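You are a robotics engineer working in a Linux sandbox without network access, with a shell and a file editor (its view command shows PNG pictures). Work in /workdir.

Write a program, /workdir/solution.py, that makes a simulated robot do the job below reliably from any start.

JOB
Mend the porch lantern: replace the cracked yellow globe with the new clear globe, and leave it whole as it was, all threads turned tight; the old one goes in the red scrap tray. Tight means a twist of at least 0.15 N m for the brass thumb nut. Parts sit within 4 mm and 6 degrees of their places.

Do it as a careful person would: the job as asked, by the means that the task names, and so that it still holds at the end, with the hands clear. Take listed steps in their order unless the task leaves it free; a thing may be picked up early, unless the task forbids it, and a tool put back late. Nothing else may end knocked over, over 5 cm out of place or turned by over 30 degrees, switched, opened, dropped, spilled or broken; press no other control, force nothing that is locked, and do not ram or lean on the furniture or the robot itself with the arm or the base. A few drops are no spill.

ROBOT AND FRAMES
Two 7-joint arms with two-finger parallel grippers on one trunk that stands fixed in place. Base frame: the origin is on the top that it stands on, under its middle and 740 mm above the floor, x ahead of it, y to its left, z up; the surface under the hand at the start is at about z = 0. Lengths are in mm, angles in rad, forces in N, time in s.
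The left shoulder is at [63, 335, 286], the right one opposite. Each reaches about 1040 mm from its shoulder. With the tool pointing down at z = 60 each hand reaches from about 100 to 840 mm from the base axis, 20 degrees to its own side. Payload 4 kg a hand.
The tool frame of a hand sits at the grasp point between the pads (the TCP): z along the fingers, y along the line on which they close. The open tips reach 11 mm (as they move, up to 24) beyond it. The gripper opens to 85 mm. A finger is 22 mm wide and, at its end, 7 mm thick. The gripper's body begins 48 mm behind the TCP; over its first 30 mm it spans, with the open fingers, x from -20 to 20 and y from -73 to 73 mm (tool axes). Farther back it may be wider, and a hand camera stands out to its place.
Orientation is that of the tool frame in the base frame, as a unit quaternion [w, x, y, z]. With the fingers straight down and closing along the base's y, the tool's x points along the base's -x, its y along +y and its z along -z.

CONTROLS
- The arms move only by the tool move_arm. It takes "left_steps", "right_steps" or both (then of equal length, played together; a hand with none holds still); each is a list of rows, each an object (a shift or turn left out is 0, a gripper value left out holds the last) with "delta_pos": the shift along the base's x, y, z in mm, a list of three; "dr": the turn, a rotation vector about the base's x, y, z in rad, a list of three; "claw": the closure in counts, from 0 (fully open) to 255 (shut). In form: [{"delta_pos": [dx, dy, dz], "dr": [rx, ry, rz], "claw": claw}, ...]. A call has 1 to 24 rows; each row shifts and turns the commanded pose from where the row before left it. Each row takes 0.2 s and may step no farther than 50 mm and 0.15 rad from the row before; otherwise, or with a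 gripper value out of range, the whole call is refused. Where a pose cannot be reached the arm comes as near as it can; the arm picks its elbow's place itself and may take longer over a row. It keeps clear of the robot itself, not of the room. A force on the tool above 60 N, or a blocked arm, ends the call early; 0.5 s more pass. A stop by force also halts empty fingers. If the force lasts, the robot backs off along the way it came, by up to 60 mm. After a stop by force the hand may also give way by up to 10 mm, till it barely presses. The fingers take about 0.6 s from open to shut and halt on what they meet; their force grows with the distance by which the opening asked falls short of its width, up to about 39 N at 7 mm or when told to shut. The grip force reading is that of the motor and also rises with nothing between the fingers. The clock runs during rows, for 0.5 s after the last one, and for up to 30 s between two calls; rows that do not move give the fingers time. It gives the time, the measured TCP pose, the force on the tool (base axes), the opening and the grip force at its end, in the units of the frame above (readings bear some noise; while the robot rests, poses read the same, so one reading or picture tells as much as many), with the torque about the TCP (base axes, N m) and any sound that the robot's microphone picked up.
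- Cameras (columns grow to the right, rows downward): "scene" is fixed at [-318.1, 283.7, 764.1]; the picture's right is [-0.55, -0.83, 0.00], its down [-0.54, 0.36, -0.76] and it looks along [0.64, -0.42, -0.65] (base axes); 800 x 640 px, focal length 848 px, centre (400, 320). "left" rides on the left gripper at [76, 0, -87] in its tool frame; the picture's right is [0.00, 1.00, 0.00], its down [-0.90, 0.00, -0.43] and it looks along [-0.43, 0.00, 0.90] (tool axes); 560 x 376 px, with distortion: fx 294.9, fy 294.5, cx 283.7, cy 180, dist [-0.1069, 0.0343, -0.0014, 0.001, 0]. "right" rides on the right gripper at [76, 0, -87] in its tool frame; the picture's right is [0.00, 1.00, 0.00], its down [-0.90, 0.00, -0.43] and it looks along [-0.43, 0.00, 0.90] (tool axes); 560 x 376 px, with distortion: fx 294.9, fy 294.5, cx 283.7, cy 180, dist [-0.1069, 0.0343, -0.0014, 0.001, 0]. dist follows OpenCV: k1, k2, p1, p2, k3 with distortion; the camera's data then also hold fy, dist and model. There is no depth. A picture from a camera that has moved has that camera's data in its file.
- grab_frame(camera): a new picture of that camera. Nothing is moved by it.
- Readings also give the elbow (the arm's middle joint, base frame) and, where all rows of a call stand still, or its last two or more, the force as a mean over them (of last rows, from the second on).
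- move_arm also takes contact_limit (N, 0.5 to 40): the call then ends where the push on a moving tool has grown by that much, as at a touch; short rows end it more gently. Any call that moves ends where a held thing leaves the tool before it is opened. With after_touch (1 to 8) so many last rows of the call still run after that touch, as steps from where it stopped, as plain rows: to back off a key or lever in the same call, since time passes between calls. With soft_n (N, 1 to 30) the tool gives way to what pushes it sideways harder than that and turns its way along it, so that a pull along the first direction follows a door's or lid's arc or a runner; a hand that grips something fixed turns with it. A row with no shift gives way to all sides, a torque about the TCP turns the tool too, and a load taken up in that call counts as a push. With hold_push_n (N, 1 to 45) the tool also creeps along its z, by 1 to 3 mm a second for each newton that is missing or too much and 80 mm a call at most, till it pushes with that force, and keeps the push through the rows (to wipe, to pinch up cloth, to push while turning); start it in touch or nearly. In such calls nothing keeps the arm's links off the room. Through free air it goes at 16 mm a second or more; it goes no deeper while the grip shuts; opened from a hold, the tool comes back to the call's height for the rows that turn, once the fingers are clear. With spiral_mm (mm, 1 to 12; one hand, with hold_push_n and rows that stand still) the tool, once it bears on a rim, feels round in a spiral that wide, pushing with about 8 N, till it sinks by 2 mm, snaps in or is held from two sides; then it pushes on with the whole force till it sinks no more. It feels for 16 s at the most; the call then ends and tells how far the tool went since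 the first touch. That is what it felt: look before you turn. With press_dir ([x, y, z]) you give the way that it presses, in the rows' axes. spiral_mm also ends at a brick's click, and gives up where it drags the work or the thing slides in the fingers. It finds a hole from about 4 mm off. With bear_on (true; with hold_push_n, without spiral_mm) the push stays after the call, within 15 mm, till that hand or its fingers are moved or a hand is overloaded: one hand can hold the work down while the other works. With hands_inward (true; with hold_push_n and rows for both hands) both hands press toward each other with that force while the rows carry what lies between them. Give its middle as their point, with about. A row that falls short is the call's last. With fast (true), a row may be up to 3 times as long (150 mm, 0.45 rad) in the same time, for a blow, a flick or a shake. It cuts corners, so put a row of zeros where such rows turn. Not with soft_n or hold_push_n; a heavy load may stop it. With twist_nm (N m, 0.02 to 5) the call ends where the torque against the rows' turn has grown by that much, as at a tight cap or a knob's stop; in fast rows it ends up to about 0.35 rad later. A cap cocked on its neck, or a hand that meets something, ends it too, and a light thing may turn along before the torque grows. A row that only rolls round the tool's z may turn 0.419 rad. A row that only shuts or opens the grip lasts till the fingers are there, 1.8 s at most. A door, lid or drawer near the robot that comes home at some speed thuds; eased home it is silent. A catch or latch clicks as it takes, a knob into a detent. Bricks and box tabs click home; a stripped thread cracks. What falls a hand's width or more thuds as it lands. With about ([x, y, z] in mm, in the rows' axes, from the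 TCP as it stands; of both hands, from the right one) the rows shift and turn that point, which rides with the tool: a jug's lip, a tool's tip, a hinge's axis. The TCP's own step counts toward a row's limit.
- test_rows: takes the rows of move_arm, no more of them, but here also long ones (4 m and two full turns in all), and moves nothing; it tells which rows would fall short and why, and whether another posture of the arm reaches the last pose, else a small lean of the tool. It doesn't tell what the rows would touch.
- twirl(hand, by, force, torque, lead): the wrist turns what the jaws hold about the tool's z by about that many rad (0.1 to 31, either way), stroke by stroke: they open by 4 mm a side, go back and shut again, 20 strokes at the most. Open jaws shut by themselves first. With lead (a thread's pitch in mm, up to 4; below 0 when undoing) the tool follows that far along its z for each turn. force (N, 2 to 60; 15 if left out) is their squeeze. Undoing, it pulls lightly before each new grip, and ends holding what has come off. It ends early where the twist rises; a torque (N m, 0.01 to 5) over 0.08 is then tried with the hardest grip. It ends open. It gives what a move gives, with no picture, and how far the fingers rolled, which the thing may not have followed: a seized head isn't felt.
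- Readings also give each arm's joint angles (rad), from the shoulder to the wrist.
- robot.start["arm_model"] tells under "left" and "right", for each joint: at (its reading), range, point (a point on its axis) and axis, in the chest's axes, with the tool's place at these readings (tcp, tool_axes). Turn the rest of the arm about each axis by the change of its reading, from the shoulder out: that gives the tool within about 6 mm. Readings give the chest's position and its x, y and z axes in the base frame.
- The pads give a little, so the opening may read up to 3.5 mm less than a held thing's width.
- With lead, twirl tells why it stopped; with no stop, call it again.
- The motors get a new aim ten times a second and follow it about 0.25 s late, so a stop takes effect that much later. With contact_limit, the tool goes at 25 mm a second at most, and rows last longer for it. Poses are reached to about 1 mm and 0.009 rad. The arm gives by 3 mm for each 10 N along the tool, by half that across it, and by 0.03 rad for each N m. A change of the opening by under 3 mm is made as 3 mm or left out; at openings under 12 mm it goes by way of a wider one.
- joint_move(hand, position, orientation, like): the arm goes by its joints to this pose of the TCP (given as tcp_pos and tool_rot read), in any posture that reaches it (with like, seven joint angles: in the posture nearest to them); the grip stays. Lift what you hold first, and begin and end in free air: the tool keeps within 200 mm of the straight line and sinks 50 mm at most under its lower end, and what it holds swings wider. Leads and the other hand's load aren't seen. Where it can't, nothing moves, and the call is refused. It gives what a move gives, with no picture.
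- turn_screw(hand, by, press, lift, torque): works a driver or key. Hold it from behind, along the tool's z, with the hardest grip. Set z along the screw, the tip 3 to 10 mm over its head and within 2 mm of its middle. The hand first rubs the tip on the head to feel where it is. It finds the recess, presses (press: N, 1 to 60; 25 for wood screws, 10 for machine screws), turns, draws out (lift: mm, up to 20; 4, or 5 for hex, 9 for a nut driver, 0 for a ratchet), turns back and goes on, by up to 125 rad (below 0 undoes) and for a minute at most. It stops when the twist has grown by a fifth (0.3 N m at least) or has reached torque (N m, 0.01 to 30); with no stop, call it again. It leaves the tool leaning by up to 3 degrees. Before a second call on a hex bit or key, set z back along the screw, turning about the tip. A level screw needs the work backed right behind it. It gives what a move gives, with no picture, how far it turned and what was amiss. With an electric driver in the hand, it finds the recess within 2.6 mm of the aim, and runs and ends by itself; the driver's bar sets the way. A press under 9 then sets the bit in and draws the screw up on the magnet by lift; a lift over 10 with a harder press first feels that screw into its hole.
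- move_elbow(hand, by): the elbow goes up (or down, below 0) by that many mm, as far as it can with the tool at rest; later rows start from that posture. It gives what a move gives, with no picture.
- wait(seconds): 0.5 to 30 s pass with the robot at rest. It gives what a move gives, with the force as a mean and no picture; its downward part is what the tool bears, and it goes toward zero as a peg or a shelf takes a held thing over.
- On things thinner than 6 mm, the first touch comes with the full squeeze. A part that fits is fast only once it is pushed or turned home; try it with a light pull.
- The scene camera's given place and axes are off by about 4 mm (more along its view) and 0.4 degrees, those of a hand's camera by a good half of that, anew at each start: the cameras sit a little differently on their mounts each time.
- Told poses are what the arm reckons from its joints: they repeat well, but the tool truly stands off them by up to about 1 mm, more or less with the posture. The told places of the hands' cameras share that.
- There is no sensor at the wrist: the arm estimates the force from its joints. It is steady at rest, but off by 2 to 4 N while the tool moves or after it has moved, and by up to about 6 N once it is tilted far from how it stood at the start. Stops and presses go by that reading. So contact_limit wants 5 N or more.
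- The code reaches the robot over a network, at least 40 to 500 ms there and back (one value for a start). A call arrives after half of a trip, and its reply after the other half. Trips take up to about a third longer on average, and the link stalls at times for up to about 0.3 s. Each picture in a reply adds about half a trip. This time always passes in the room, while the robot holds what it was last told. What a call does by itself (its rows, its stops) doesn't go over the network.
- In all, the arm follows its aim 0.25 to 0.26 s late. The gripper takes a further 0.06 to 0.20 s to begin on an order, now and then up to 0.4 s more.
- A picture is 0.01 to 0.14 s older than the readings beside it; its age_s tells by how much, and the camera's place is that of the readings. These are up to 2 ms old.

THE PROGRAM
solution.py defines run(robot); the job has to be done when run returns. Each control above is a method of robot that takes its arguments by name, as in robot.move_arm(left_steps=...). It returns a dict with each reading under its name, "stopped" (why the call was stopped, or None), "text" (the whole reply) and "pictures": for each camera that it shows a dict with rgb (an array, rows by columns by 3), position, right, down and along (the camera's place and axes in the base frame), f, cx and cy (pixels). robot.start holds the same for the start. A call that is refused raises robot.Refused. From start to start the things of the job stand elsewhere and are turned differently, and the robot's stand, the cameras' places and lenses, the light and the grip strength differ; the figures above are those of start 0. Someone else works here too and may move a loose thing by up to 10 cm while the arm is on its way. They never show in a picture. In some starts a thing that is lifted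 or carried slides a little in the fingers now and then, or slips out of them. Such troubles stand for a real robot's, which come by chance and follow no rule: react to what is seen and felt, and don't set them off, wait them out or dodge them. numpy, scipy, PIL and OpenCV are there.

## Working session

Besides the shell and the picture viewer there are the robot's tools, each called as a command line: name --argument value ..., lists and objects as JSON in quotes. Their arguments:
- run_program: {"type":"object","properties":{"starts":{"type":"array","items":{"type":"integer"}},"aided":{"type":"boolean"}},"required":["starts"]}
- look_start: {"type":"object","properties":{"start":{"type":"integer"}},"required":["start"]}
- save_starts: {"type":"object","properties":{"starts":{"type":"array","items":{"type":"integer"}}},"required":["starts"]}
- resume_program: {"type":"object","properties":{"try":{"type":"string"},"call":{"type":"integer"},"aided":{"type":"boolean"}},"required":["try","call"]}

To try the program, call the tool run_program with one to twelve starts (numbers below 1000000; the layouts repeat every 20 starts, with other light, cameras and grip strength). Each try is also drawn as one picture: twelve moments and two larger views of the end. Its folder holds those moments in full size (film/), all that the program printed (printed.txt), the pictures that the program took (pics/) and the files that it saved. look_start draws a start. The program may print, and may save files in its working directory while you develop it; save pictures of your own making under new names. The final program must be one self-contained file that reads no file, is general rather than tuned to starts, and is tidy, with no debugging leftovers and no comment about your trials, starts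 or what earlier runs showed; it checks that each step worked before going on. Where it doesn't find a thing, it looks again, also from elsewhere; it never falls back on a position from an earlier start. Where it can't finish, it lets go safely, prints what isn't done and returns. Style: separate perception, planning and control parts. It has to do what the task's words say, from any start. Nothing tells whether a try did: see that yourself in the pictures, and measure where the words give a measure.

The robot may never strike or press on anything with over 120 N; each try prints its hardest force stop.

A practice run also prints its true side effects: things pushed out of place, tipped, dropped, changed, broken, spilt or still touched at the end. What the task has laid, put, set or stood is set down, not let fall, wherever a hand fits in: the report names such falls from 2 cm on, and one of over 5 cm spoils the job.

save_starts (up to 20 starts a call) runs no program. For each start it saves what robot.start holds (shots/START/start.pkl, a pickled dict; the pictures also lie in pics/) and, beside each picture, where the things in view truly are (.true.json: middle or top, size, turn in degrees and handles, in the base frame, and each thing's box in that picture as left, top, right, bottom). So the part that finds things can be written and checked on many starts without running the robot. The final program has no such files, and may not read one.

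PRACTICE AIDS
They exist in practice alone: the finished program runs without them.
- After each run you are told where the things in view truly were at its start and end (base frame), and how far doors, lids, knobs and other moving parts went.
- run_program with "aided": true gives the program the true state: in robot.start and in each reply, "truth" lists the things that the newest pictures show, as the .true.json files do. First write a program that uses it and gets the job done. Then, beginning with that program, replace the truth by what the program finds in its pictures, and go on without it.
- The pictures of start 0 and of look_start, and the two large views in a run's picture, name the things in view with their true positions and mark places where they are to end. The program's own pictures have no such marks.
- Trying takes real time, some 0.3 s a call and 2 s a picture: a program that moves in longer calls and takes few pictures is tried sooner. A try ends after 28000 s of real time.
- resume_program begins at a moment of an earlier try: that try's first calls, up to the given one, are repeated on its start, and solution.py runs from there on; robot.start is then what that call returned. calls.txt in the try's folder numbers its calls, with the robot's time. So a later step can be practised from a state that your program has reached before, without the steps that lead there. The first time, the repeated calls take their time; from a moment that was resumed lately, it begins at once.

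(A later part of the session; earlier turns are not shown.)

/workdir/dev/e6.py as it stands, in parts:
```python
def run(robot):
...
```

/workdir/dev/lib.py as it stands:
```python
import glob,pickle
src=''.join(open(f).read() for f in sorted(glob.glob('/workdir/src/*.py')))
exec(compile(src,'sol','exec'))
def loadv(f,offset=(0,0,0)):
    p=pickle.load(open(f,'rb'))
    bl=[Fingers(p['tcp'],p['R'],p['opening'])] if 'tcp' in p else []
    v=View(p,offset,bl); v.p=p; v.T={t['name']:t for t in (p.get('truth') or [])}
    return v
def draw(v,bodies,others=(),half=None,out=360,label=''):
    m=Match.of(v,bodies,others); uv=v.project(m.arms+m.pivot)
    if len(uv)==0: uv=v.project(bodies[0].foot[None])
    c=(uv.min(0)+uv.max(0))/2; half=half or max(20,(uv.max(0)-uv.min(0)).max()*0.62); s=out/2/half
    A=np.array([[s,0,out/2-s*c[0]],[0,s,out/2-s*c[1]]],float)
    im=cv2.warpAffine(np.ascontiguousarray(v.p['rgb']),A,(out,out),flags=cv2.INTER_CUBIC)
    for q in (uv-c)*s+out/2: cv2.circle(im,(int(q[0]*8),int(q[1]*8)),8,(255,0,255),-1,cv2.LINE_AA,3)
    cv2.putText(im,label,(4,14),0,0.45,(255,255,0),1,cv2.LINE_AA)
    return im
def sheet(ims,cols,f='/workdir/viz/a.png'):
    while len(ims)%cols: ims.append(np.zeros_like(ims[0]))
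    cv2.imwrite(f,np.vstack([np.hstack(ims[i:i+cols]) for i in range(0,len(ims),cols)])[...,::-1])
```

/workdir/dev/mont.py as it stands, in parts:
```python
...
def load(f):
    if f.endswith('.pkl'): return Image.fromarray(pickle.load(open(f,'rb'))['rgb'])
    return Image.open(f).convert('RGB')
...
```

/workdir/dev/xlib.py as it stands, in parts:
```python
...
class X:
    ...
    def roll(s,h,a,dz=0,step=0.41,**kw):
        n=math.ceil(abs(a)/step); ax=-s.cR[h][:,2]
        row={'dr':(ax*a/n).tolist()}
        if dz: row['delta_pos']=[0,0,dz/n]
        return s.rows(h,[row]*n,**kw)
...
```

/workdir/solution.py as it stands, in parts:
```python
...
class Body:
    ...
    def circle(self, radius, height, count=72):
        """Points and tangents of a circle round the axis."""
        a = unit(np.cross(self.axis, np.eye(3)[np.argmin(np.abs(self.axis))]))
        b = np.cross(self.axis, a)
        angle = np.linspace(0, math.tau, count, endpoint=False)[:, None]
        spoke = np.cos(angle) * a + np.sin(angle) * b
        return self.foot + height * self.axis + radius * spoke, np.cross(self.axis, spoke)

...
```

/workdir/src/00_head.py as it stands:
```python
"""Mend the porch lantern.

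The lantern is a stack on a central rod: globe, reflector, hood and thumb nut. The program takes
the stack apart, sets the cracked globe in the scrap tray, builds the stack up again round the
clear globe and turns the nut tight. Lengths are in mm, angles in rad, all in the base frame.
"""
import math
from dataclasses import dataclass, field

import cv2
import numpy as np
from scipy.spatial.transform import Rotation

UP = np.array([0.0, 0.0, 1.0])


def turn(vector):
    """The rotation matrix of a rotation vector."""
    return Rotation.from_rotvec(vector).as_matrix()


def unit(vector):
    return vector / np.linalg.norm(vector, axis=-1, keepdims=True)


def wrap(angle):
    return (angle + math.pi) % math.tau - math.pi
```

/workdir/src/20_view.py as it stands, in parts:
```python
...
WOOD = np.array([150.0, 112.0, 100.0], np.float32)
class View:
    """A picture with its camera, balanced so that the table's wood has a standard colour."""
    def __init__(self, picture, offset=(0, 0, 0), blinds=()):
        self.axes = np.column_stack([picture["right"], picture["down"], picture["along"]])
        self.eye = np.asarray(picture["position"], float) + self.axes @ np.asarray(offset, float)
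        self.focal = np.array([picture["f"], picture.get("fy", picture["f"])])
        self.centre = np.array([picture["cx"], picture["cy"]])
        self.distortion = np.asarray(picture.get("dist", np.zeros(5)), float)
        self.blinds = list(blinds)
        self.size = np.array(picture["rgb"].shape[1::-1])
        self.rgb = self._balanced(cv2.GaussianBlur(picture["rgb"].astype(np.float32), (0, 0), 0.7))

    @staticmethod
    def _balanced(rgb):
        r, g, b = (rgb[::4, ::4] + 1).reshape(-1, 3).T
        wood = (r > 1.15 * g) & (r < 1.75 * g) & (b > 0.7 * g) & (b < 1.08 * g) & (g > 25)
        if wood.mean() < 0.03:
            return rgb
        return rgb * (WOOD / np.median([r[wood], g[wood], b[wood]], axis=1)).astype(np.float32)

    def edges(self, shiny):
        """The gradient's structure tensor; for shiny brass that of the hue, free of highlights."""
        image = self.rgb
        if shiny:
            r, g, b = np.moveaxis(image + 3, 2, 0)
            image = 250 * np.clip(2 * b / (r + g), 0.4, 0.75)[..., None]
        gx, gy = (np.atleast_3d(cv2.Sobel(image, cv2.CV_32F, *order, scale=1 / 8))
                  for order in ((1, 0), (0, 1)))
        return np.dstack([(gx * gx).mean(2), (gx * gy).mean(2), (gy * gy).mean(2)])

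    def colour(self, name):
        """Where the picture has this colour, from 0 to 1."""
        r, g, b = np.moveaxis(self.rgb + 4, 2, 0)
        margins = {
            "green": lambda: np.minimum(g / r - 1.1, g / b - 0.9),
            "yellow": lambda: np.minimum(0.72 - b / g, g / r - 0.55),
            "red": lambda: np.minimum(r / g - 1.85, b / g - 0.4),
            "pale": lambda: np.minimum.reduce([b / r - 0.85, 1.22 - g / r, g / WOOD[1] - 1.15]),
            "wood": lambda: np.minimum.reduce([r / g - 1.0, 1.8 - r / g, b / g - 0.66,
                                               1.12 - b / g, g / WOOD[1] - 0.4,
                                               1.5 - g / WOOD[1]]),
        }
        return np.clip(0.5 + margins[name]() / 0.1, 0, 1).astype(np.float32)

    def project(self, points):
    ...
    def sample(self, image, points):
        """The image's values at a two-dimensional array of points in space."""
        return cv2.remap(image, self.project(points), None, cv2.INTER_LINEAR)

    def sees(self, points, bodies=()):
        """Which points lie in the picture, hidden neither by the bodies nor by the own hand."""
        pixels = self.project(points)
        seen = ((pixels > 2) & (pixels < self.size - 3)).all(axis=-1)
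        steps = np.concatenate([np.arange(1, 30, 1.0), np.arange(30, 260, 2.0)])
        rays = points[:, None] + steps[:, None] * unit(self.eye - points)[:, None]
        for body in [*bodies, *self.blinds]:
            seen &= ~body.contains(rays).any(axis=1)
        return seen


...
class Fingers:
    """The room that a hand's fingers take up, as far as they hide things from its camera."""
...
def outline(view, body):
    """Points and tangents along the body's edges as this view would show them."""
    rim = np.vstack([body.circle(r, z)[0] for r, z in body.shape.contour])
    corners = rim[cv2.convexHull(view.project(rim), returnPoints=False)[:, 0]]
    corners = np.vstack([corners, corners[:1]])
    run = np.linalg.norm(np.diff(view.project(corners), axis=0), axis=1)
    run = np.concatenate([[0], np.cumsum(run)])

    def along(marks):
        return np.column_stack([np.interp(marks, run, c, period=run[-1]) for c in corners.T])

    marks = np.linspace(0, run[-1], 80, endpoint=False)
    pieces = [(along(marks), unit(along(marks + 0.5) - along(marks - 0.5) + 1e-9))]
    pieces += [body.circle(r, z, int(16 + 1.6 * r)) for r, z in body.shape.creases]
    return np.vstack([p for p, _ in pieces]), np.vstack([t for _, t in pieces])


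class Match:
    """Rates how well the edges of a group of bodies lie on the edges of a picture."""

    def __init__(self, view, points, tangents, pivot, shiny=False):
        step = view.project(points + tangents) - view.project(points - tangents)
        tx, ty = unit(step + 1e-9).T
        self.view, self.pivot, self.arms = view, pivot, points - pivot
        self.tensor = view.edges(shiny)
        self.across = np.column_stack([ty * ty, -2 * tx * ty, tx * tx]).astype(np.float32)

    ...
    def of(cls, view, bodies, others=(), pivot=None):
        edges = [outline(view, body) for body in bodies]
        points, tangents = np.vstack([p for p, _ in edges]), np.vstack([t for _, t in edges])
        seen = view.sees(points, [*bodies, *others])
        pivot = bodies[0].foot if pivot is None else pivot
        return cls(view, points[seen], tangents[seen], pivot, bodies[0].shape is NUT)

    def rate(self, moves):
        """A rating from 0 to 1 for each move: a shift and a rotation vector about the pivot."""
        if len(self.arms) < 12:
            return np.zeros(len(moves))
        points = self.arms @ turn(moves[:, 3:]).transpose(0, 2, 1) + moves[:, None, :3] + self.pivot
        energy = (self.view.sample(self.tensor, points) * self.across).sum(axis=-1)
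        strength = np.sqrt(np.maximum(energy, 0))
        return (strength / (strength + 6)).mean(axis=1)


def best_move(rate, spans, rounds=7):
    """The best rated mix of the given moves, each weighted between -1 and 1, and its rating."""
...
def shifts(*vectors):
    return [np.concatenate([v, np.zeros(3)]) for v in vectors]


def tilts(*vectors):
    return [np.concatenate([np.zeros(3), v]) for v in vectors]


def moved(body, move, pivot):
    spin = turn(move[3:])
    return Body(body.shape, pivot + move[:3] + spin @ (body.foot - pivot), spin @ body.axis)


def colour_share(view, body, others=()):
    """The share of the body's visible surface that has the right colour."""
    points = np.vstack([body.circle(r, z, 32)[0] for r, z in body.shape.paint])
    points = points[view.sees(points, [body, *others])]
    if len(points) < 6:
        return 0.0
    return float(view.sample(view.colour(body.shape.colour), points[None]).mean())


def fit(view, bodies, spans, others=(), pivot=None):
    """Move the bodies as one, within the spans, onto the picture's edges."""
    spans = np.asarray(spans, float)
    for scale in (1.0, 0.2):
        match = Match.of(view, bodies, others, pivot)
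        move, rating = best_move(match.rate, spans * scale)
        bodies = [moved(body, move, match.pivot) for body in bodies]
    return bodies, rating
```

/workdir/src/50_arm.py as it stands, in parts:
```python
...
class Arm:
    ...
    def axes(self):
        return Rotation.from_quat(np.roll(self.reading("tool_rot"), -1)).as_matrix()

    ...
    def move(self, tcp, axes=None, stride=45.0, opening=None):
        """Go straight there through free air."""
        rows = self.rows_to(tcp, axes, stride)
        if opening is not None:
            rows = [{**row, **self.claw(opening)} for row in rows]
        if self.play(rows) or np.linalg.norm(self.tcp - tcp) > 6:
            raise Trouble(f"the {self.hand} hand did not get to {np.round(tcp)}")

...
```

run_program --starts '[32,33,34,35,36,37,38,39]' --aided true

```text
start 32: the program ran to its end; ended at 18 s after 6 calls; force stops 0; side effects: none; picture: runs/008_start32/film.png
truly, at the start (base frame, mm): lantern base middle [328.0, -169.0, 91.0], turned -85.0 degrees; clear globe middle [158.0, -1.0, 38.0], turned 47.0 degrees; lantern hood middle [328.0, -166.0, 161.0], turned -85.0 degrees; brass thumb nut middle [328.0, -166.0, 184.0], turned -85.0 degrees; cracked yellow globe middle [328.0, -166.0, 110.0], turned -85.0 degrees; scrap top [290.0, 105.0, 4.0], turned -90.0 degrees; lantern leaflet middle [595.0, -64.0, 133.0], turned -97.0 degrees; red scrap tray middle [290.0, 105.0, 15.0], turned -90.0 degrees
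truly, at the end (base frame, mm): lantern base middle [328.0, -169.0, 91.0], turned -85.0 degrees; clear globe middle [158.0, -1.0, 38.0], turned 47.0 degrees; lantern hood middle [328.0, -166.0, 161.0], turned -85.0 degrees; brass thumb nut middle [328.0, -166.0, 184.0], turned -85.0 degrees; cracked yellow globe middle [328.0, -166.0, 110.0], turned -85.0 degrees; scrap top [290.0, 105.0, 4.0], turned -90.0 degrees

start 33: the program ran to its end; ended at 22 s after 6 calls; force stops 0; side effects: none; picture: runs/008_start33/film.png
truly, at the start (base frame, mm): lantern base middle [184.0, -35.0, 91.0], turned -48.0 degrees; clear globe middle [348.0, -81.0, 38.0], turned -133.0 degrees; lantern hood middle [182.0, -33.0, 161.0], turned -48.0 degrees; brass thumb nut middle [182.0, -33.0, 184.0], turned -48.0 degrees; scrap top [290.0, 205.0, 4.0], turned -90.0 degrees; lantern leaflet middle [547.0, -78.0, 133.0], turned -88.0 degrees; red scrap tray middle [290.0, 205.0, 15.0], turned -90.0 degrees
truly, at the end (base frame, mm): lantern base middle [184.0, -35.0, 91.0], turned -48.0 degrees; clear globe middle [348.0, -81.0, 38.0], turned -133.0 degrees; lantern hood middle [182.0, -33.0, 161.0], turned -48.0 degrees; brass thumb nut middle [182.0, -33.0, 184.0], turned -48.0 degrees; cracked yellow globe middle [182.0, -33.0, 110.0], turned -48.0 degrees; scrap top [290.0, 205.0, 4.0], turned -90.0 degrees

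start 34: the program ran to its end; ended at 22 s after 6 calls; force stops 0; side effects: none; picture: runs/008_start34/film.png
truly, at the start (base frame, mm): lantern base middle [143.0, -5.0, 91.0], turned -87.0 degrees; clear globe middle [319.0, -53.0, 38.0], turned 82.0 degrees; lantern hood middle [142.0, -2.0, 161.0], turned -87.0 degrees; brass thumb nut middle [142.0, -2.0, 184.0], turned -87.0 degrees; cracked yellow globe middle [142.0, -2.0, 110.0], turned -87.0 degrees; scrap top [190.0, 205.0, 4.0], turned -90.0 degrees; lantern leaflet middle [484.0, 94.0, 133.0], turned -86.0 degrees; red scrap tray middle [190.0, 205.0, 15.0], turned -90.0 degrees
truly, at the end (base frame, mm): lantern base middle [143.0, -5.0, 91.0], turned -87.0 degrees; clear globe middle [319.0, -53.0, 38.0], turned 82.0 degrees; lantern hood middle [142.0, -2.0, 161.0], turned -87.0 degrees; brass thumb nut middle [142.0, -2.0, 184.0], turned -87.0 degrees; cracked yellow globe middle [142.0, -2.0, 110.0], turned -87.0 degrees; scrap top [190.0, 205.0, 4.0], turned -90.0 degrees

start 35: the program ran to its end; ended at 21 s after 6 calls; force stops 0; side effects: none; picture: runs/008_start35/film.png
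truly, at the start (base frame, mm): lantern base middle [219.0, -9.0, 91.0], turned -81.0 degrees; clear globe middle [211.0, -146.0, 38.0], turned -86.0 degrees; lantern hood middle [219.0, -6.0, 161.0], turned -81.0 degrees; brass thumb nut middle [219.0, -6.0, 184.0], turned -81.0 degrees; cracked yellow globe middle [219.0, -6.0, 110.0], turned -81.0 degrees; scrap top [290.0, 155.0, 4.0], turned -90.0 degrees; red scrap tray middle [290.0, 155.0, 15.0], turned -90.0 degrees; lantern leaflet middle [588.0, -70.0, 133.0], turned -72.0 degrees
truly, at the end (base frame, mm): lantern base middle [219.0, -9.0, 91.0], turned -81.0 degrees; clear globe middle [211.0, -146.0, 38.0], turned -86.0 degrees; lantern hood middle [219.0, -6.0, 161.0], turned -81.0 degrees; brass thumb nut middle [219.0, -6.0, 184.0], turned -81.0 degrees; cracked yellow globe middle [219.0, -6.0, 110.0], turned -81.0 degrees; scrap top [290.0, 155.0, 4.0], turned -90.0 degrees

start 36: the program ran to its end; ended at 17 s after 6 calls; force stops 0; side effects: none; picture: runs/008_start36/film.png
truly, at the start (base frame, mm): lantern base middle [188.0, -128.0, 91.0], turned -87.0 degrees; clear globe middle [182.0, -267.0, 38.0], turned -169.0 degrees; lantern hood middle [188.0, -125.0, 161.0], turned -87.0 degrees; brass thumb nut middle [188.0, -125.0, 184.0], turned -87.0 degrees; cracked yellow globe middle [188.0, -125.0, 110.0], turned -87.0 degrees; scrap top [190.0, 55.0, 4.0], turned -90.0 degrees; lantern leaflet middle [441.0, -17.0, 133.0], turned -76.0 degrees
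truly, at the end (base frame, mm): lantern base middle [188.0, -128.0, 91.0], turned -87.0 degrees; clear globe middle [182.0, -267.0, 38.0], turned -169.0 degrees; lantern hood middle [188.0, -125.0, 161.0], turned -87.0 degrees; brass thumb nut middle [188.0, -125.0, 184.0], turned -87.0 degrees; cracked yellow globe middle [188.0, -125.0, 110.0], turned -87.0 degrees; scrap top [190.0, 55.0, 4.0], turned -90.0 degrees

start 37: the program ran to its end; ended at 22 s after 6 calls; force stops 0; side effects: none; picture: runs/008_start37/film.png
truly, at the start (base frame, mm): lantern base middle [234.0, 26.0, 91.0], turned -101.0 degrees; clear globe middle [88.0, -193.0, 38.0], turned -59.0 degrees; lantern hood middle [235.0, 29.0, 161.0], turned -101.0 degrees; brass thumb nut middle [235.0, 29.0, 184.0], turned -101.0 degrees; cracked yellow globe middle [235.0, 29.0, 110.0], turned -101.0 degrees; scrap top [240.0, 205.0, 4.0], turned -90.0 degrees; lantern leaflet middle [422.0, 177.0, 133.0], turned -89.0 degrees; red scrap tray middle [240.0, 205.0, 15.0], turned -90.0 degrees
truly, at the end (base frame, mm): lantern base middle [234.0, 26.0, 91.0], turned -101.0 degrees; clear globe middle [88.0, -193.0, 38.0], turned -59.0 degrees; lantern hood middle [235.0, 29.0, 161.0], turned -101.0 degrees; brass thumb nut middle [235.0, 29.0, 184.0], turned -101.0 degrees; cracked yellow globe middle [235.0, 29.0, 110.0], turned -101.0 degrees; scrap top [240.0, 205.0, 4.0], turned -90.0 degrees

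start 38: the program ran to its end; ended at 23 s after 6 calls; force stops 0; side effects: none; picture: runs/008_start38/film.png
truly, at the start (base frame, mm): lantern base middle [277.0, -30.0, 91.0], turned -117.0 degrees; clear globe middle [320.0, -162.0, 38.0], turned 88.0 degrees; lantern hood middle [278.0, -28.0, 161.0], turned -117.0 degrees; brass thumb nut middle [278.0, -28.0, 184.0], turned -117.0 degrees; cracked yellow globe middle [278.0, -28.0, 110.0], turned -117.0 degrees; scrap top [240.0, 205.0, 4.0], turned -90.0 degrees; lantern leaflet middle [534.0, 82.0, 133.0], turned -77.0 degrees; red scrap tray middle [240.0, 205.0, 15.0], turned -90.0 degrees
truly, at the end (base frame, mm): lantern base middle [277.0, -30.0, 91.0], turned -117.0 degrees; clear globe middle [320.0, -162.0, 38.0], turned 88.0 degrees; lantern hood middle [278.0, -28.0, 161.0], turned -117.0 degrees; brass thumb nut middle [278.0, -28.0, 184.0], turned -117.0 degrees; cracked yellow globe middle [278.0, -28.0, 110.0], turned -117.0 degrees; scrap top [240.0, 205.0, 4.0], turned -90.0 degrees

start 39: the program ran to its end; ended at 22 s after 6 calls; force stops 0; side effects: none; picture: runs/008_start39/film.png
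truly, at the start (base frame, mm): lantern base middle [154.0, -14.0, 91.0], turned -100.0 degrees; clear globe middle [324.0, -85.0, 38.0], turned 60.0 degrees; lantern hood middle [155.0, -11.0, 161.0], turned -100.0 degrees; brass thumb nut middle [155.0, -11.0, 184.0], turned -100.0 degrees; scrap top [290.0, 155.0, 4.0], turned -90.0 degrees; lantern leaflet middle [500.0, -129.0, 133.0], turned -88.0 degrees; red scrap tray middle [290.0, 155.0, 15.0], turned -90.0 degrees
truly, at the end (base frame, mm): lantern base middle [154.0, -14.0, 91.0], turned -100.0 degrees; clear globe middle [324.0, -85.0, 38.0], turned 60.0 degrees; lantern hood middle [155.0, -11.0, 161.0], turned -100.0 degrees; brass thumb nut middle [155.0, -11.0, 184.0], turned -100.0 degrees; cracked yellow globe middle [155.0, -11.0, 110.0], turned -100.0 degrees; scrap top [290.0, 155.0, 4.0], turned -90.0 degrees
```

```bash
cd /workdir; tail -3 runs/007_start20/log.txt | cut -c1-900; cat > dev/t3.py <<'E'
exec(open('/workdir/dev/lib.py').read())
ims=[]
for s in (20,23,24,29):
    d=glob.glob('/workdir/runs/00[78]_start%d'%s)[0]
    for n in (3,4,5):
        im=loadv(d+'/p%03d.pkl'%n).p['rgb']; ims.append(cv2.resize(im,(470,376) if n==5 else (560,376),interpolation=cv2.INTER_AREA))
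sheet(ims,3)
E
python3 dev/t3.py
```

```text
  #4 pic right base[292, -40, 91]/-109/0 clea[248, -177, 38]/119/0 hood[293, -37, 161]/-109/0 nut[293, -38, 184]/-109/0 crac[293, -38, 110]/-109/0 tray[290, 155, 15]/-90/0
  #5 pic scene base[292, -40, 91]/-109/0 clea[248, -177, 38]/119/0 hood[293, -37, 161]/-109/0 nut[293, -38, 184]/-109/0 crac[293, -38, 110]/-109/0 tray[290, 155, 15]/-90/0
{'stopped': None, 'text': "right hand would fall short: row 2 (row 2: the arm would meet the robot's body; short by 356.0 mm and 0.0 rad; no clear posture reaches the last pose from here)", 'right hand would fall short': "row 2 (row 2: the arm would meet the robot's body; short by 356.0 mm and 0.0 rad; no clear posture reaches the last pose from here)", 'truth': [{'name': 'lantern base', 'centre': [292.0, -40.0, 91.0], 'size': [122.0, 116.0, 182.0], 'yaw': -109.0, 'tilt': 0, 'foot_top_z': [0.0, 182.0]}, {'name': 'clear globe', 'centre': [248.0, -177.0, 38.0], 'size': [56.0, 56.0, 75.0], 'yaw': 119.0, 'tilt': 0, 'foot_top_z': [0.0, 75.0]}, {'name': 'lantern hood', 'centre': [293.0, -37.0, 161.0], 'size': [100.0, 100.0, 25.0], 'yaw': -109.0, 'tilt': 0, 'foot_top_z': [148.0, 173.0]}, {'name': 'brass thumb nut', 'centre': [293.0, -38.0, 184.0], 'size': [26.0, 26.0, 22.0], 'yaw': -109.0, 'til
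```

View /workdir/viz/a.png

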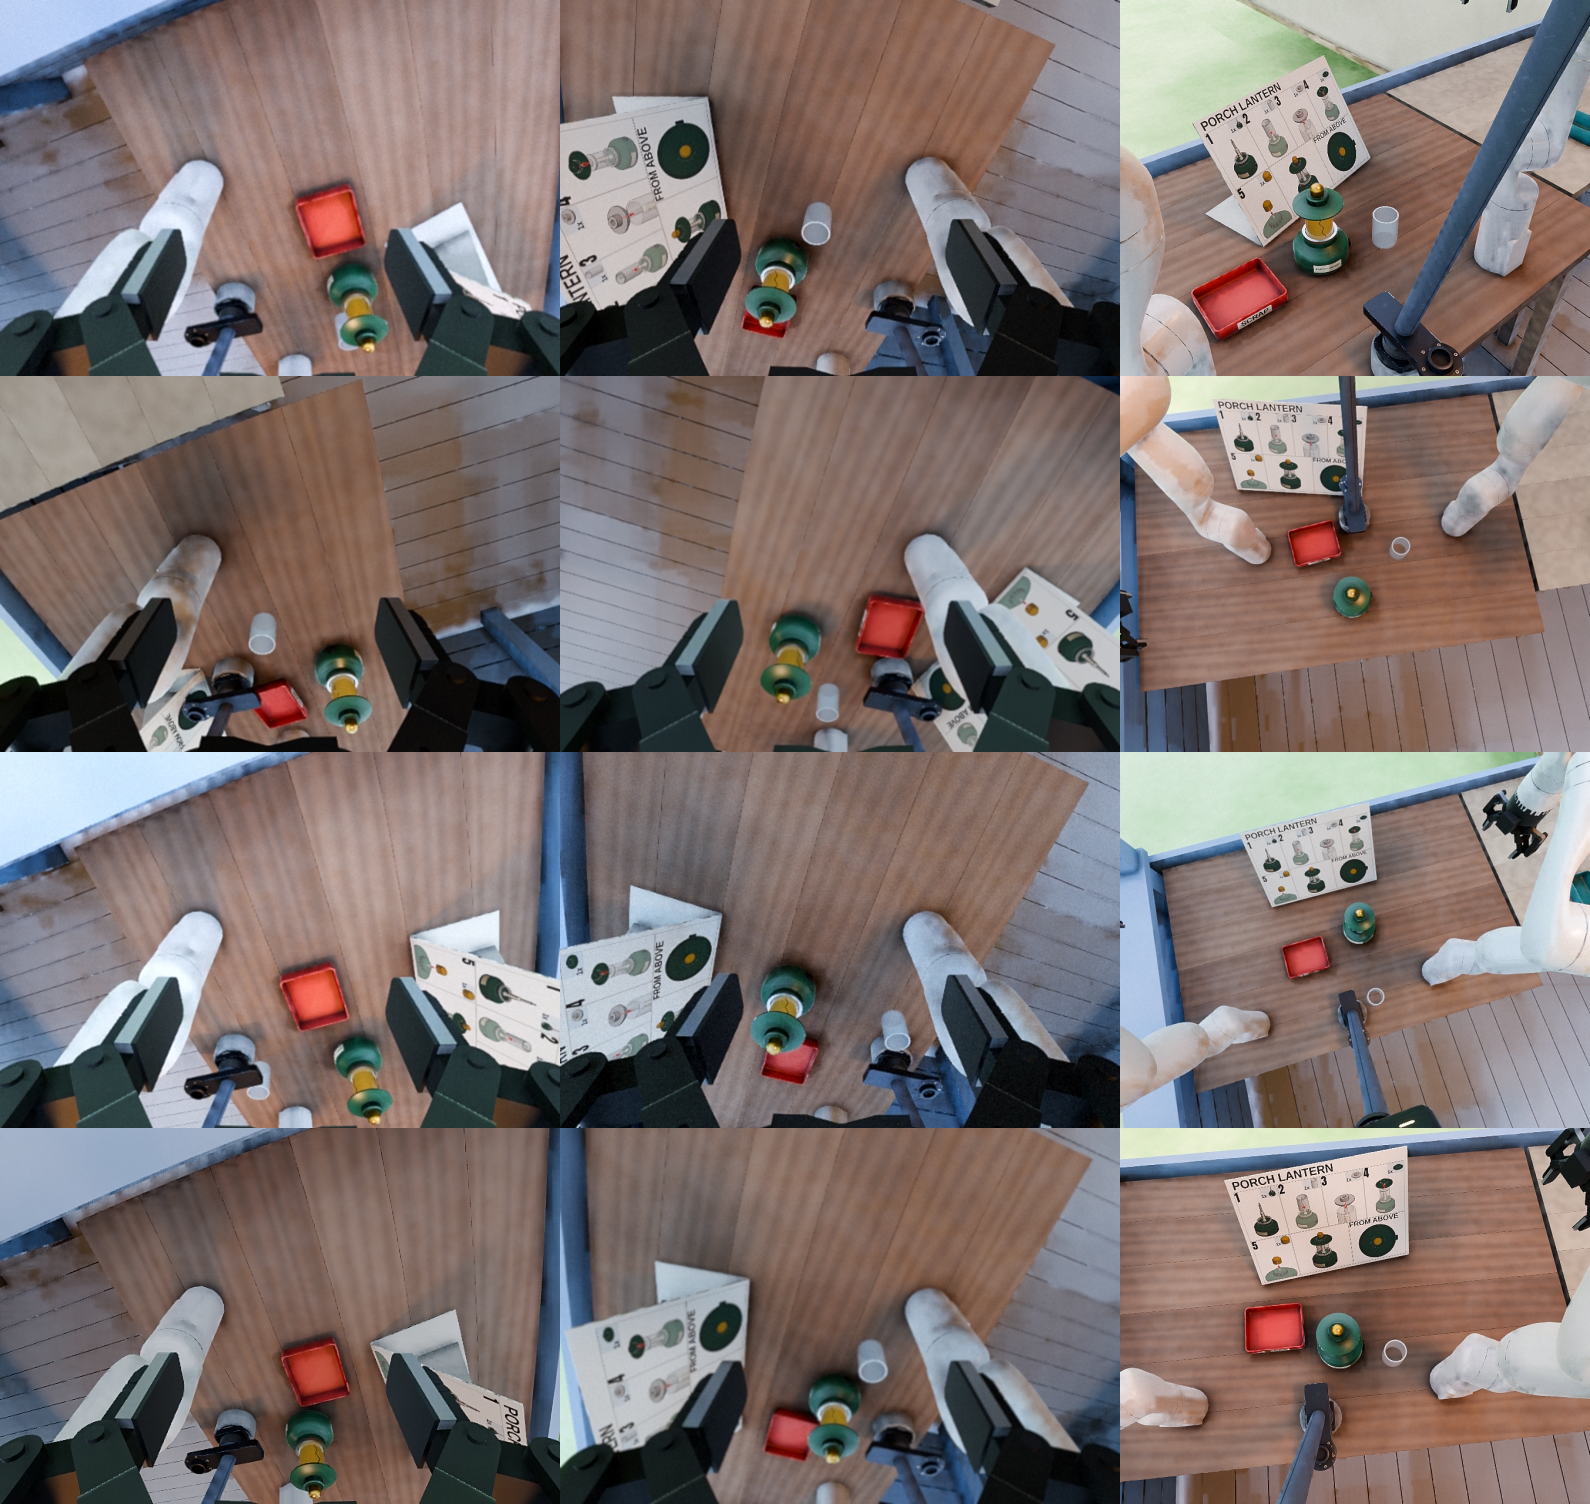

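```bash
cd /workdir; cp -r src src_v0; cat > src/10_shapes.py <<'E'
# ======================================================================================
# The things
# ======================================================================================

@dataclass(eq=False)
class Shape:
    """A thing that is round, or rounded, about its axis. Pairs are (radius, height over its foot)."""
    name: str
    colour: str
    profile: list           # the outer wall, from the foot up
    contour: list           # rings whose hull is a clear outline in a picture
    creases: list           # rings that show as edges inside the outline
    paint: list             # rings on which the colour shows
    hollow: bool = False
    stretch: float = 1.0    # length over width
    squareness: float = 2   # the exponent of its rings, 2 for circles

    @property
    def radius(self):
        return max(r for r, _ in self.profile)

    @property
    def height(self):
        return self.profile[-1][1]

    def radial(self, x, y):
        """The radius of the ring through (x, y)."""
        n = self.squareness
        return (np.abs(x / self.stretch) ** n + np.abs(y) ** n) ** (1 / n)


NUT_WALL = [(13, 0.5), (13, 14.5), (11.2, 17.5), (6.8, 20.8), (2, 22)]
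GLOBE_WALL = [(28, 0), (28, 75)]
TRAY_WALL = [(58, 0), (60, 30)]
NUT = Shape("brass thumb nut", "yellow", NUT_WALL, NUT_WALL, [], [(13, 8), (11, 18), (6, 21.4)])
HOOD = Shape("hood", "green", [(50, 0), (50, 2), (22, 12), (22, 23), (20.3, 25)],
             [(50, 0), (50, 2)], [(20.3, 25), (3.5, 25)], [(44, 4.2), (32, 8.5), (17, 25)])
REFLECTOR = Shape("reflector", "pale",
                  [(23.5, 0), (23.5, 6), (29.5, 6.01), (29.5, 8.5), (13, 8.51), (13, 20)],
                  [(29.5, 6), (29.5, 8.5)], [(5.5, 20)], [(25, 8.6), (19, 8.6), (9.5, 20)])
OLD_GLOBE = Shape("cracked globe", "yellow", GLOBE_WALL, GLOBE_WALL, [(28, 75), (25, 75)],
                  [(28, 30), (28, 55), (24.9, 30), (24.9, 55)], hollow=True)
NEW_GLOBE = Shape("clear globe", "pale", GLOBE_WALL, GLOBE_WALL, [(28, 75), (25, 75)],
                  [(26.5, 75)], hollow=True)
BASE = Shape("lantern", "green",
             [(58, 0), (58, 40), (52, 51), (35, 60), (36, 72), (36, 80), (9, 80.01), (9, 130),
              (5, 133), (5, 169), (3, 169.01), (3, 182)],
             [(58, 2), (58, 40), (52, 51)], [(36, 80)], [(51, 51.6), (44, 55.4)])
TRAY = Shape("scrap tray", "red", TRAY_WALL, TRAY_WALL, [(60, 30)], [(22, 4), (44, 4), (58, 30)],
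             hollow=True, stretch=1.25, squareness=12)

# How high each part's foot stands in the whole lantern.
SEAT = {OLD_GLOBE: 72.0, NEW_GLOBE: 72.0, REFLECTOR: 141.0, HOOD: 148.0, NUT: 173.0}
THREAD_START = 179.0        # the height of the nut's foot where its thread begins to take
THREAD_PITCH = 1.0
TRAY_FLOOR = 4.0


@dataclass
class Body:
    """A shape at a place: the middle of its foot and its own axes."""
    shape: Shape
    foot: np.ndarray
    axes: np.ndarray = field(default_factory=lambda: np.eye(3))

    @property
    def axis(self):
        return self.axes[:, 2]

    @property
    def middle(self):
        return self.foot + self.axis * self.shape.height / 2

    def ring(self, radius, height, count=72):
        """Points and tangents of a ring round the axis."""
        angle = np.linspace(0, math.tau, count, endpoint=False)
        x, y = np.cos(angle), np.sin(angle)
        spokes = (np.column_stack([x, y]) / self.shape.radial(x, y)[:, None]) @ self.axes[:, :2].T
        tangents = unit(np.roll(spokes, -1, axis=0) - np.roll(spokes, 1, axis=0))
        return self.foot + height * self.axis + radius * spokes, tangents

    def contains(self, points):
        x, y, z = np.moveaxis((points - self.foot) @ self.axes, -1, 0)
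        radial = self.shape.radial(x, y)
        radii, heights = np.transpose(self.shape.profile)
        wall = np.interp(z, heights, radii, left=0, right=0)
        inside = (radial < wall - 0.6) & (z > 0.3) & (z < self.shape.height - 0.3)
        return inside & (radial > wall - 3) if self.shape.hollow else inside

    def gap(self, points):
        """About how far the points are from the cylinder round the body."""
        x, y, z = np.moveaxis((points - self.foot) @ self.axes, -1, 0)
        return np.maximum(self.shape.radial(x, y) - self.shape.radius,
                          np.abs(z - self.shape.height / 2) - self.shape.height / 2)

    def moved(self, move, pivot):
        """The body after a move: a shift and a rotation vector about the pivot."""
        spin = turn(move[3:])
        return Body(self.shape, pivot + move[:3] + spin @ (self.foot - pivot), spin @ self.axes)

    def shifted(self, shift):
        return Body(self.shape, self.foot + shift, self.axes)


def standing(shape, xy, height=0.0):
    return Body(shape, np.array([xy[0], xy[1], height], float))


def stack(xy, parts):
    """The lantern's base at xy with these parts on it."""
    return [standing(BASE, xy)] + [standing(part, xy, SEAT[part]) for part in parts]


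E
python3 - <<'E'
import re
s=open('/workdir/src/20_view.py').read()
s=s.replace('body.circle(','body.ring(')
s=s.replace('''def moved(body, move, pivot):
    spin = turn(move[3:])
    return Body(body.shape, pivot + move[:3] + spin @ (body.foot - pivot), spin @ body.axis)


''','')
s=s.replace('moved(body, move, match.pivot)','body.moved(move, match.pivot)')
s=s.replace('''        self.rgb = self._balanced(cv2.GaussianBlur(picture["rgb"].astype(np.float32), (0, 0), 0.7))
''','''        self.rgb = self._balanced(cv2.GaussianBlur(picture["rgb"].astype(np.float32), (0, 0), 0.7))
        self.edges, self.colour = functools.cache(self._edges), functools.cache(self._colour)
''').replace('def edges(self','def _edges(self').replace('def colour(self','def _colour(self')
s=s.replace('''        return cv2.remap(image, self.project(points), None, cv2.INTER_LINEAR)
''','''        return cv2.remap(image, self.project(points), None, cv2.INTER_LINEAR)

    def frames(self, points):
        pixels = self.project(points)
        return ((pixels > 2) & (pixels < self.size - 3)).all(axis=-1)
''').replace('''        pixels = self.project(points)
        seen = ((pixels > 2) & (pixels < self.size - 3)).all(axis=-1)
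''','''        seen = self.frames(points)
''')
open('/workdir/src/20_view.py','w').write(s)
s=open('/workdir/src/00_head.py').read().replace('import math\n','import functools\nimport math\n')
open('/workdir/src/00_head.py','w').write(s)
E
cat > dev/t4.py <<'E'
exec(open('/workdir/dev/lib.py').read())
def survey_views(s):
    d=glob.glob('/workdir/runs/00[78]_start%d'%s)[0]
    st=pickle.load(open(d+'/start.pkl','rb'))
    vs=[loadv(d+'/p%03d.pkl'%n) for n in (3,4,5)]
    for h in ('left','right'):
        R=Rotation.from_quat(np.roll(st[h+'_tool_rot'],-1)).as_matrix()
        v=View(st['pictures'][h],(0,0,0),[Fingers(np.array(st[h+'_tcp_pos']),R,85)]); v.p=st['pictures'][h]; vs.append(v)
    T={t['name']:t for t in st['truth']}
    for v in vs[:3]: T.update(v.T)
    return vs,T,st
if __name__=='__main__':
  xs,ys=np.arange(750,-250,-5.),np.arange(750,-750,-5.)
  G=np.stack([*np.meshgrid(xs,ys,indexing='ij'),np.zeros((len(xs),len(ys)))],-1)
  ims=[]
  for s in range(20,40):
    vs,T,_=survey_views(s)
    W=np.array([v.sample(v.colour('wood'),G) for v in vs])
    im=np.dstack([W[[0,3]].mean(0),W[[1,4]].mean(0),W[2]])*255
    ims.append(im.astype(np.uint8))
  sheet(ims,5)
E
python3 dev/t4.py
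```

```text
(no output)
```

View /workdir/viz/a.png

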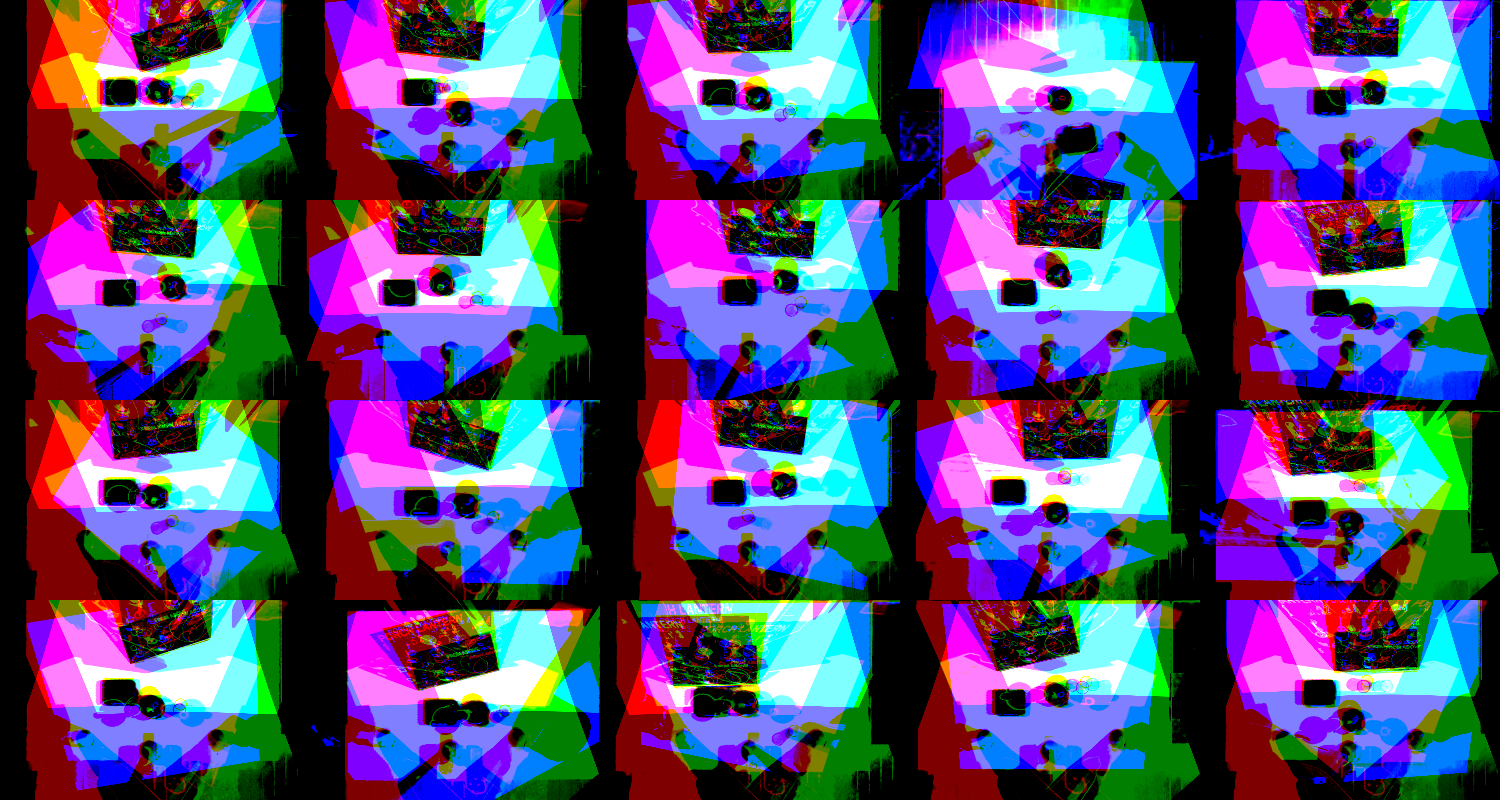

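```bash
cd /workdir; cat > dev/t5.py <<'E'
__name__='x'
exec(open('/workdir/dev/t4.py').read())
xs,ys=np.arange(750,-250,-5.),np.arange(750,-750,-5.)
G=np.stack([*np.meshgrid(xs,ys,indexing='ij'),np.zeros((len(xs),len(ys)))],-1)
ims=[]; st_=[]
for s in range(20,40):
    vs,T,_=survey_views(s)
    W=[]
    for v in vs:
        r,g,b=np.moveaxis(cv2.GaussianBlur(v.rgb,(0,0),1.5)+1,2,0)
        m=((r/g>1.19)&(r/g<1.6)&(b/g>0.76)&(b/g<1.06)&(g>0.35*WOOD[1])&(g<1.6*WOOD[1])).astype(np.float32)
        W.append(v.sample(m,G))
    W=np.array(W)
    im=np.dstack([W[[0,3]].mean(0),W[[1,4]].mean(0),W[2]])*255
    ims.append(im.astype(np.uint8))
    for v,sg in ((vs[0],1),(vs[1],-1)):
        P=np.stack([*np.meshgrid(np.arange(180,380,5.),sg*np.arange(380,520,5.)),np.zeros((28,40))],-1)
        r,g,b=v.sample(cv2.GaussianBlur(v.rgb,(0,0),1.5),P).reshape(-1,3).T
        st_.append(np.concatenate([np.percentile(x,[1,99]) for x in (r/g,b/g,g/WOOD[1])]))
st_=np.array(st_); print(st_.min(0).round(2),st_.max(0).round(2))
sheet(ims,5)
E
python3 dev/t5.py
```

```text
[1.04 1.3  0.79 0.9  0.53 1.07] [1.35 1.49 0.9  1.01 1.01 1.6 ]
```

View /workdir/viz/a.png

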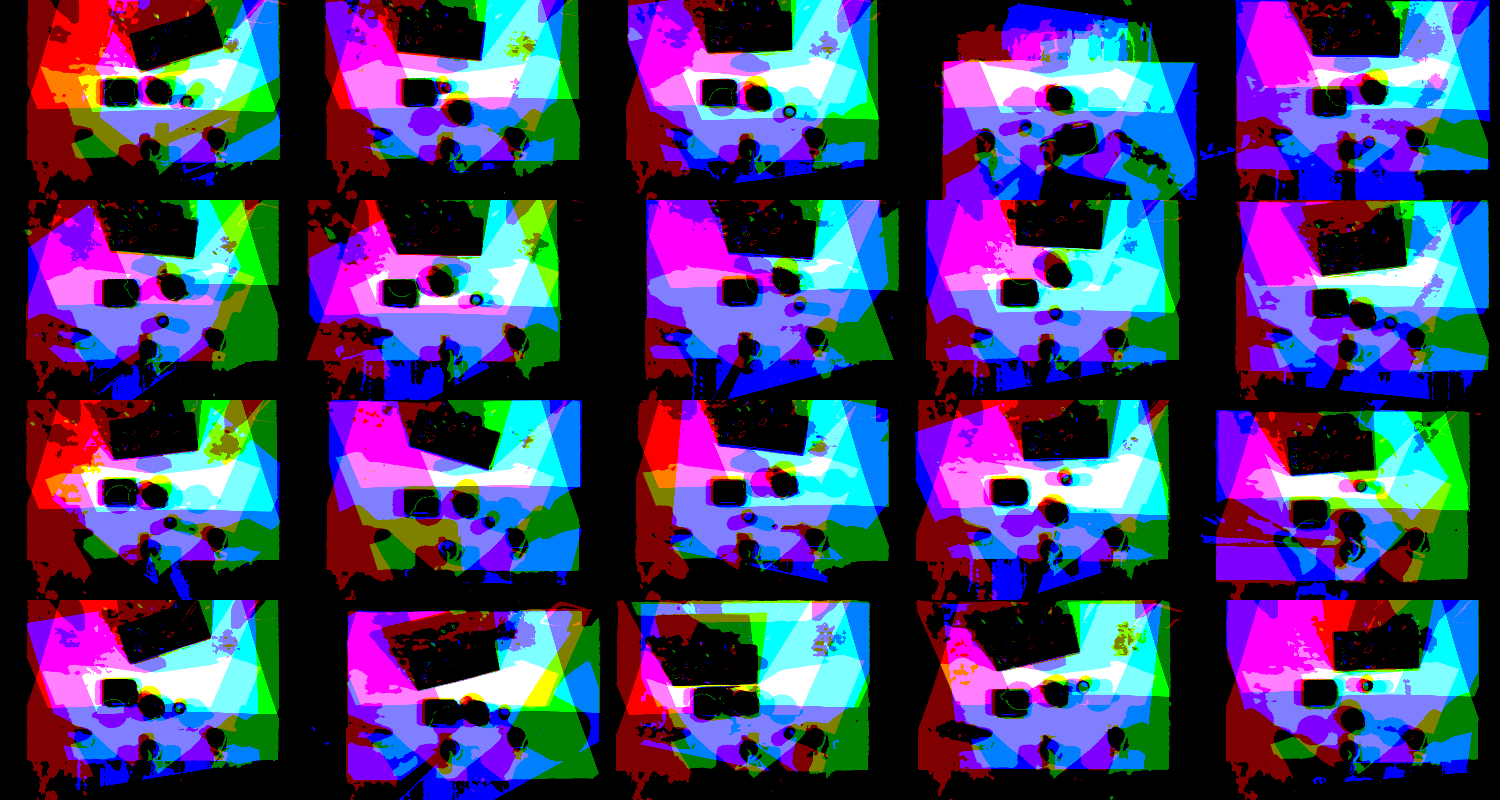

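```bash
cd /workdir; python3 - <<'E'
s=open('/workdir/src/20_view.py').read()
a=s.index('            "wood": lambda'); b=s.index('        }\n        return np.clip(0.5')
s=s[:a]+'''            "wood": lambda: np.minimum.reduce([r / g - 1.17, 1.62 - r / g, b / g - 0.76,
                                               1.08 - b / g, g / WOOD[1] - 0.35,
                                               1.65 - g / WOOD[1]]) * 3,
'''+s[b:]
a=s.index('def colour_share'); 
s=s[:a]+'''def fit(view, bodies, spans, others=(), pivot=None, shiny=False):
    """Move the bodies as one, within the spans, onto the picture's edges."""
    spans = np.asarray(spans, float)
    for scale in (1.0, 0.2):
        match = Match(view, bodies, others, bodies[0].foot if pivot is None else pivot, shiny)
        move, rating = best_move(match.rate, spans * scale)
        bodies = [body.moved(move, match.pivot) for body in bodies]
    return bodies, rating


'''
a=s.index('    def __init__(self, view, points, tangents'); b=s.index('    def rate(self, moves)')
s=s[:a]+'''    def __init__(self, view, bodies, others, pivot, shiny=False):
        edges = [outline(view, body) for body in bodies]
        points, tangents = np.vstack([p for p, _ in edges]), np.vstack([t for _, t in edges])
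        seen = view.sees(points, [*bodies, *others])
        points, tangents = points[seen], tangents[seen]
        tx, ty = unit(view.project(points + tangents) - view.project(points - tangents) + 1e-9).T
        self.view, self.pivot, self.arms = view, pivot, points - pivot
        self.tensor = view.edges(shiny)
        self.across = np.column_stack([ty * ty, -2 * tx * ty, tx * tx]).astype(np.float32)

'''+s[b:]
s=s.replace("if len(self.arms) < 12:","if len(self.arms) < 24:")
open('/workdir/src/20_view.py','w').write(s)
s=open('/workdir/dev/lib.py').read().replace("Match.of(v,bodies,others)","Match(v,bodies,others,bodies[0].foot)")
open('/workdir/dev/lib.py','w').write(s)
s=open('/workdir/src/10_shapes.py').read().replace("[(26.5, 75)], hollow","[(28, 45), (28, 60), (26.5, 75)], hollow")
open('/workdir/src/10_shapes.py','w').write(s)
E
cat > src/30_find.py <<'E'
def paint_points(body, count):
    return np.vstack([body.ring(r, z, count)[0] for r, z in body.shape.paint])


def colour_share(view, bodies, others=()):
    """The share of the bodies' visible surface that has the right colour."""
    right = []
    for body in bodies:
        points = paint_points(body, 32)
        points = points[view.sees(points, [*bodies, *others])]
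        if len(points):
            right.extend(view.sample(view.colour(body.shape.colour), points[None])[0])
    return float(np.mean(right)) if len(right) > 8 else 0.0


def sight(view, bodies, reach, others=()):
    """The bodies where this view shows them, within a reach along the table, and how surely."""
    spans = shifts([reach, 0, 0], [0, reach, 0])
    if bodies[0].shape is TRAY:
        bodies, _ = fit(view, bodies, spans + tilts(UP * math.pi / 2), others)
        spans += tilts(UP * 0.1)
    bodies, rating = fit(view, bodies, spans, others, shiny=bodies[0].shape is NUT)
    return bodies, rating * math.sqrt(colour_share(view, bodies, others))


def likely_shifts(views, bodies, reach, count):
    """Shifts along the table that put the bodies on their colours, with bare table round them."""
    marks = np.arange(-reach, reach, 8.0)
    grid = np.stack([*np.meshgrid(marks, marks), np.zeros((len(marks),) * 2)], axis=-1)
    shape = bodies[0].shape
    surround = np.vstack([bodies[0].ring(shape.radius * shape.stretch + 14, z, 10)[0]
                          for z in (0, shape.height / 2)])

    def share(view, colour, points):
        return np.mean([view.sample(view.colour(colour), grid + p) for p in points], axis=0)

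    total = 0
    for view in views:
        coloured = np.mean([share(view, b.shape.colour, paint_points(b, 8)) for b in bodies], axis=0)
        total += coloured ** 2 * (0.2 + share(view, "wood", surround))
    total = cv2.GaussianBlur(total, (0, 0), 0.6)
    peaks = (total == cv2.dilate(total, np.ones((9, 9)))) & (total > 0.08)
    return grid[peaks][np.argsort(-total[peaks])[:count]]


def search(views, bodies, reach, others=()):
    """Places where the views show the bodies, as (bodies, how surely), the surest first."""
    found = []
    for shift in likely_shifts(views, bodies, reach, 6):
        guess = [body.shifted(shift) for body in bodies]
        if any(other.gap(guess[0].foot) < 0 for other in others if other.shape is not TRAY):
            continue
        slack = 30 if bodies[0].shape is TRAY else 14
        sightings = sorted((sight(view, guess, slack, others) for view in views), key=lambda s: -s[1])
        found.append((sightings[0][0], float(np.mean([surety for _, surety in sightings[:2]]))))
    return sorted(found, key=lambda s: -s[1])


class Room:
    """Free space: a point is free where a camera sees past it to the table's wood."""

    def __init__(self):
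        self.masks = []

    def add(self, view):
        wood = cv2.blur(view.colour("wood"), (5, 5)) > 0.6
        self.masks.append((view, wood.astype(np.float32)))

    def witnesses(self, points):
        """How many views show each point of a two-dimensional array as free."""
        return sum(view.sample(mask, points) for view, mask in self.masks)


E
cat > dev/t6.py <<'E'
__name__='x'
exec(open('/workdir/dev/t4.py').read())
import time,sys
for s in range(20,40):
    vs,T,_=survey_views(s); t0=time.time(); out=[]; others=[]
    for name,bodies in (('lantern hood',stack((200,0),[OLD_GLOBE,HOOD,NUT])),('red scrap tray',[standing(TRAY,(200,0))]),('clear globe',[standing(NEW_GLOBE,(200,0))])):
        f=search(vs[:3],bodies,560,others); c=np.array(T[name]['centre'][:2])
        out.append('%s e%s %s'%(name[-4:],(f[0][0][0].foot[:2]-c).round().astype(int),[round(x,2) for _,x in f[:3]])); others+=f[0][0]
    print(s,' | '.join(out),'%.1fs'%(time.time()-t0),flush=True)
E
python3 dev/t6.py
```

```text
20 hood e[-5 -2] [0.65, 0.29, 0.26] | tray e[12 13] [0.5] | lobe e[-4 -2] [0.78, 0.48, 0.46] 16.5s
21 hood e[-2  9] [0.65, 0.25, 0.23] | tray e[-15   3] [0.53] | lobe e[-3 10] [0.74, 0.53, 0.47] 18.7s
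22 hood e[-7  2] [0.64, 0.32, 0.27] | tray e[16 20] [0.53] | lobe e[-7  3] [0.76, 0.36, 0.34] 17.6sTraceback (most recent call last):
  File "/workdir/dev/t6.py", line 7, in <module>
    f=search(vs[:3],bodies,560,others); c=np.array(T[name]['centre'][:2])
                                                   ~^^^^^^
KeyError: 'red scrap tray'
```

```bash
cd /workdir; cat > dev/t7.py <<'E'
__name__='x'
exec(open('/workdir/dev/t4.py').read())
import cProfile,pstats
ims=[]
for s in (20,22,23):
    vs,T,_=survey_views(s); t=T['scrap']; 
    if s==20: print(t)
    c=t.get('top') or t.get('centre')
    for v in (vs[0],vs[2]):
        b=Body(TRAY,np.array([c[0],c[1],0.]),turn(UP*np.radians(t['yaw'])))
        ims.append(draw(v,[b],out=260))
        bb,r=sight(v,[standing(TRAY,c)],30); ims.append(draw(v,bb,out=260,label='%.2f'%r))
sheet(ims,6)
cProfile.run("search(vs[:3],stack((200,0),[OLD_GLOBE,HOOD,NUT]),560)",'/tmp/p'); pstats.Stats('/tmp/p').sort_stats('tottime').print_stats(7)
E
python3 dev/t7.py | grep -v "^$" | cut -c1-150
```

```text
{'name': 'scrap', 'top': [290.0, 155.0, 4.0], 'size': [144.0, 114.0], 'yaw': -90.0}
Mon Dec 28 11:40:06 2026    /tmp/p
         151233 function calls (150729 primitive calls) in 10.001 seconds
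   Ordered by: internal time
   List reduced from 170 to 7 due to restriction <7>
   ncalls  tottime  percall  cumtime  percall filename:lineno(function)
     1129    4.134    0.004    4.440    0.004 sol:197(project)
      252    1.914    0.008    6.954    0.028 sol:276(rate)
     3002    0.867    0.000    0.867    0.000 {method 'reduce' of 'numpy.ufunc' objects}
      661    0.688    0.001    0.688    0.001 {remap}
      432    0.530    0.001    0.941    0.002 sol:112(contains)
     1298    0.198    0.000    0.198    0.000 sol:56(radial)
```

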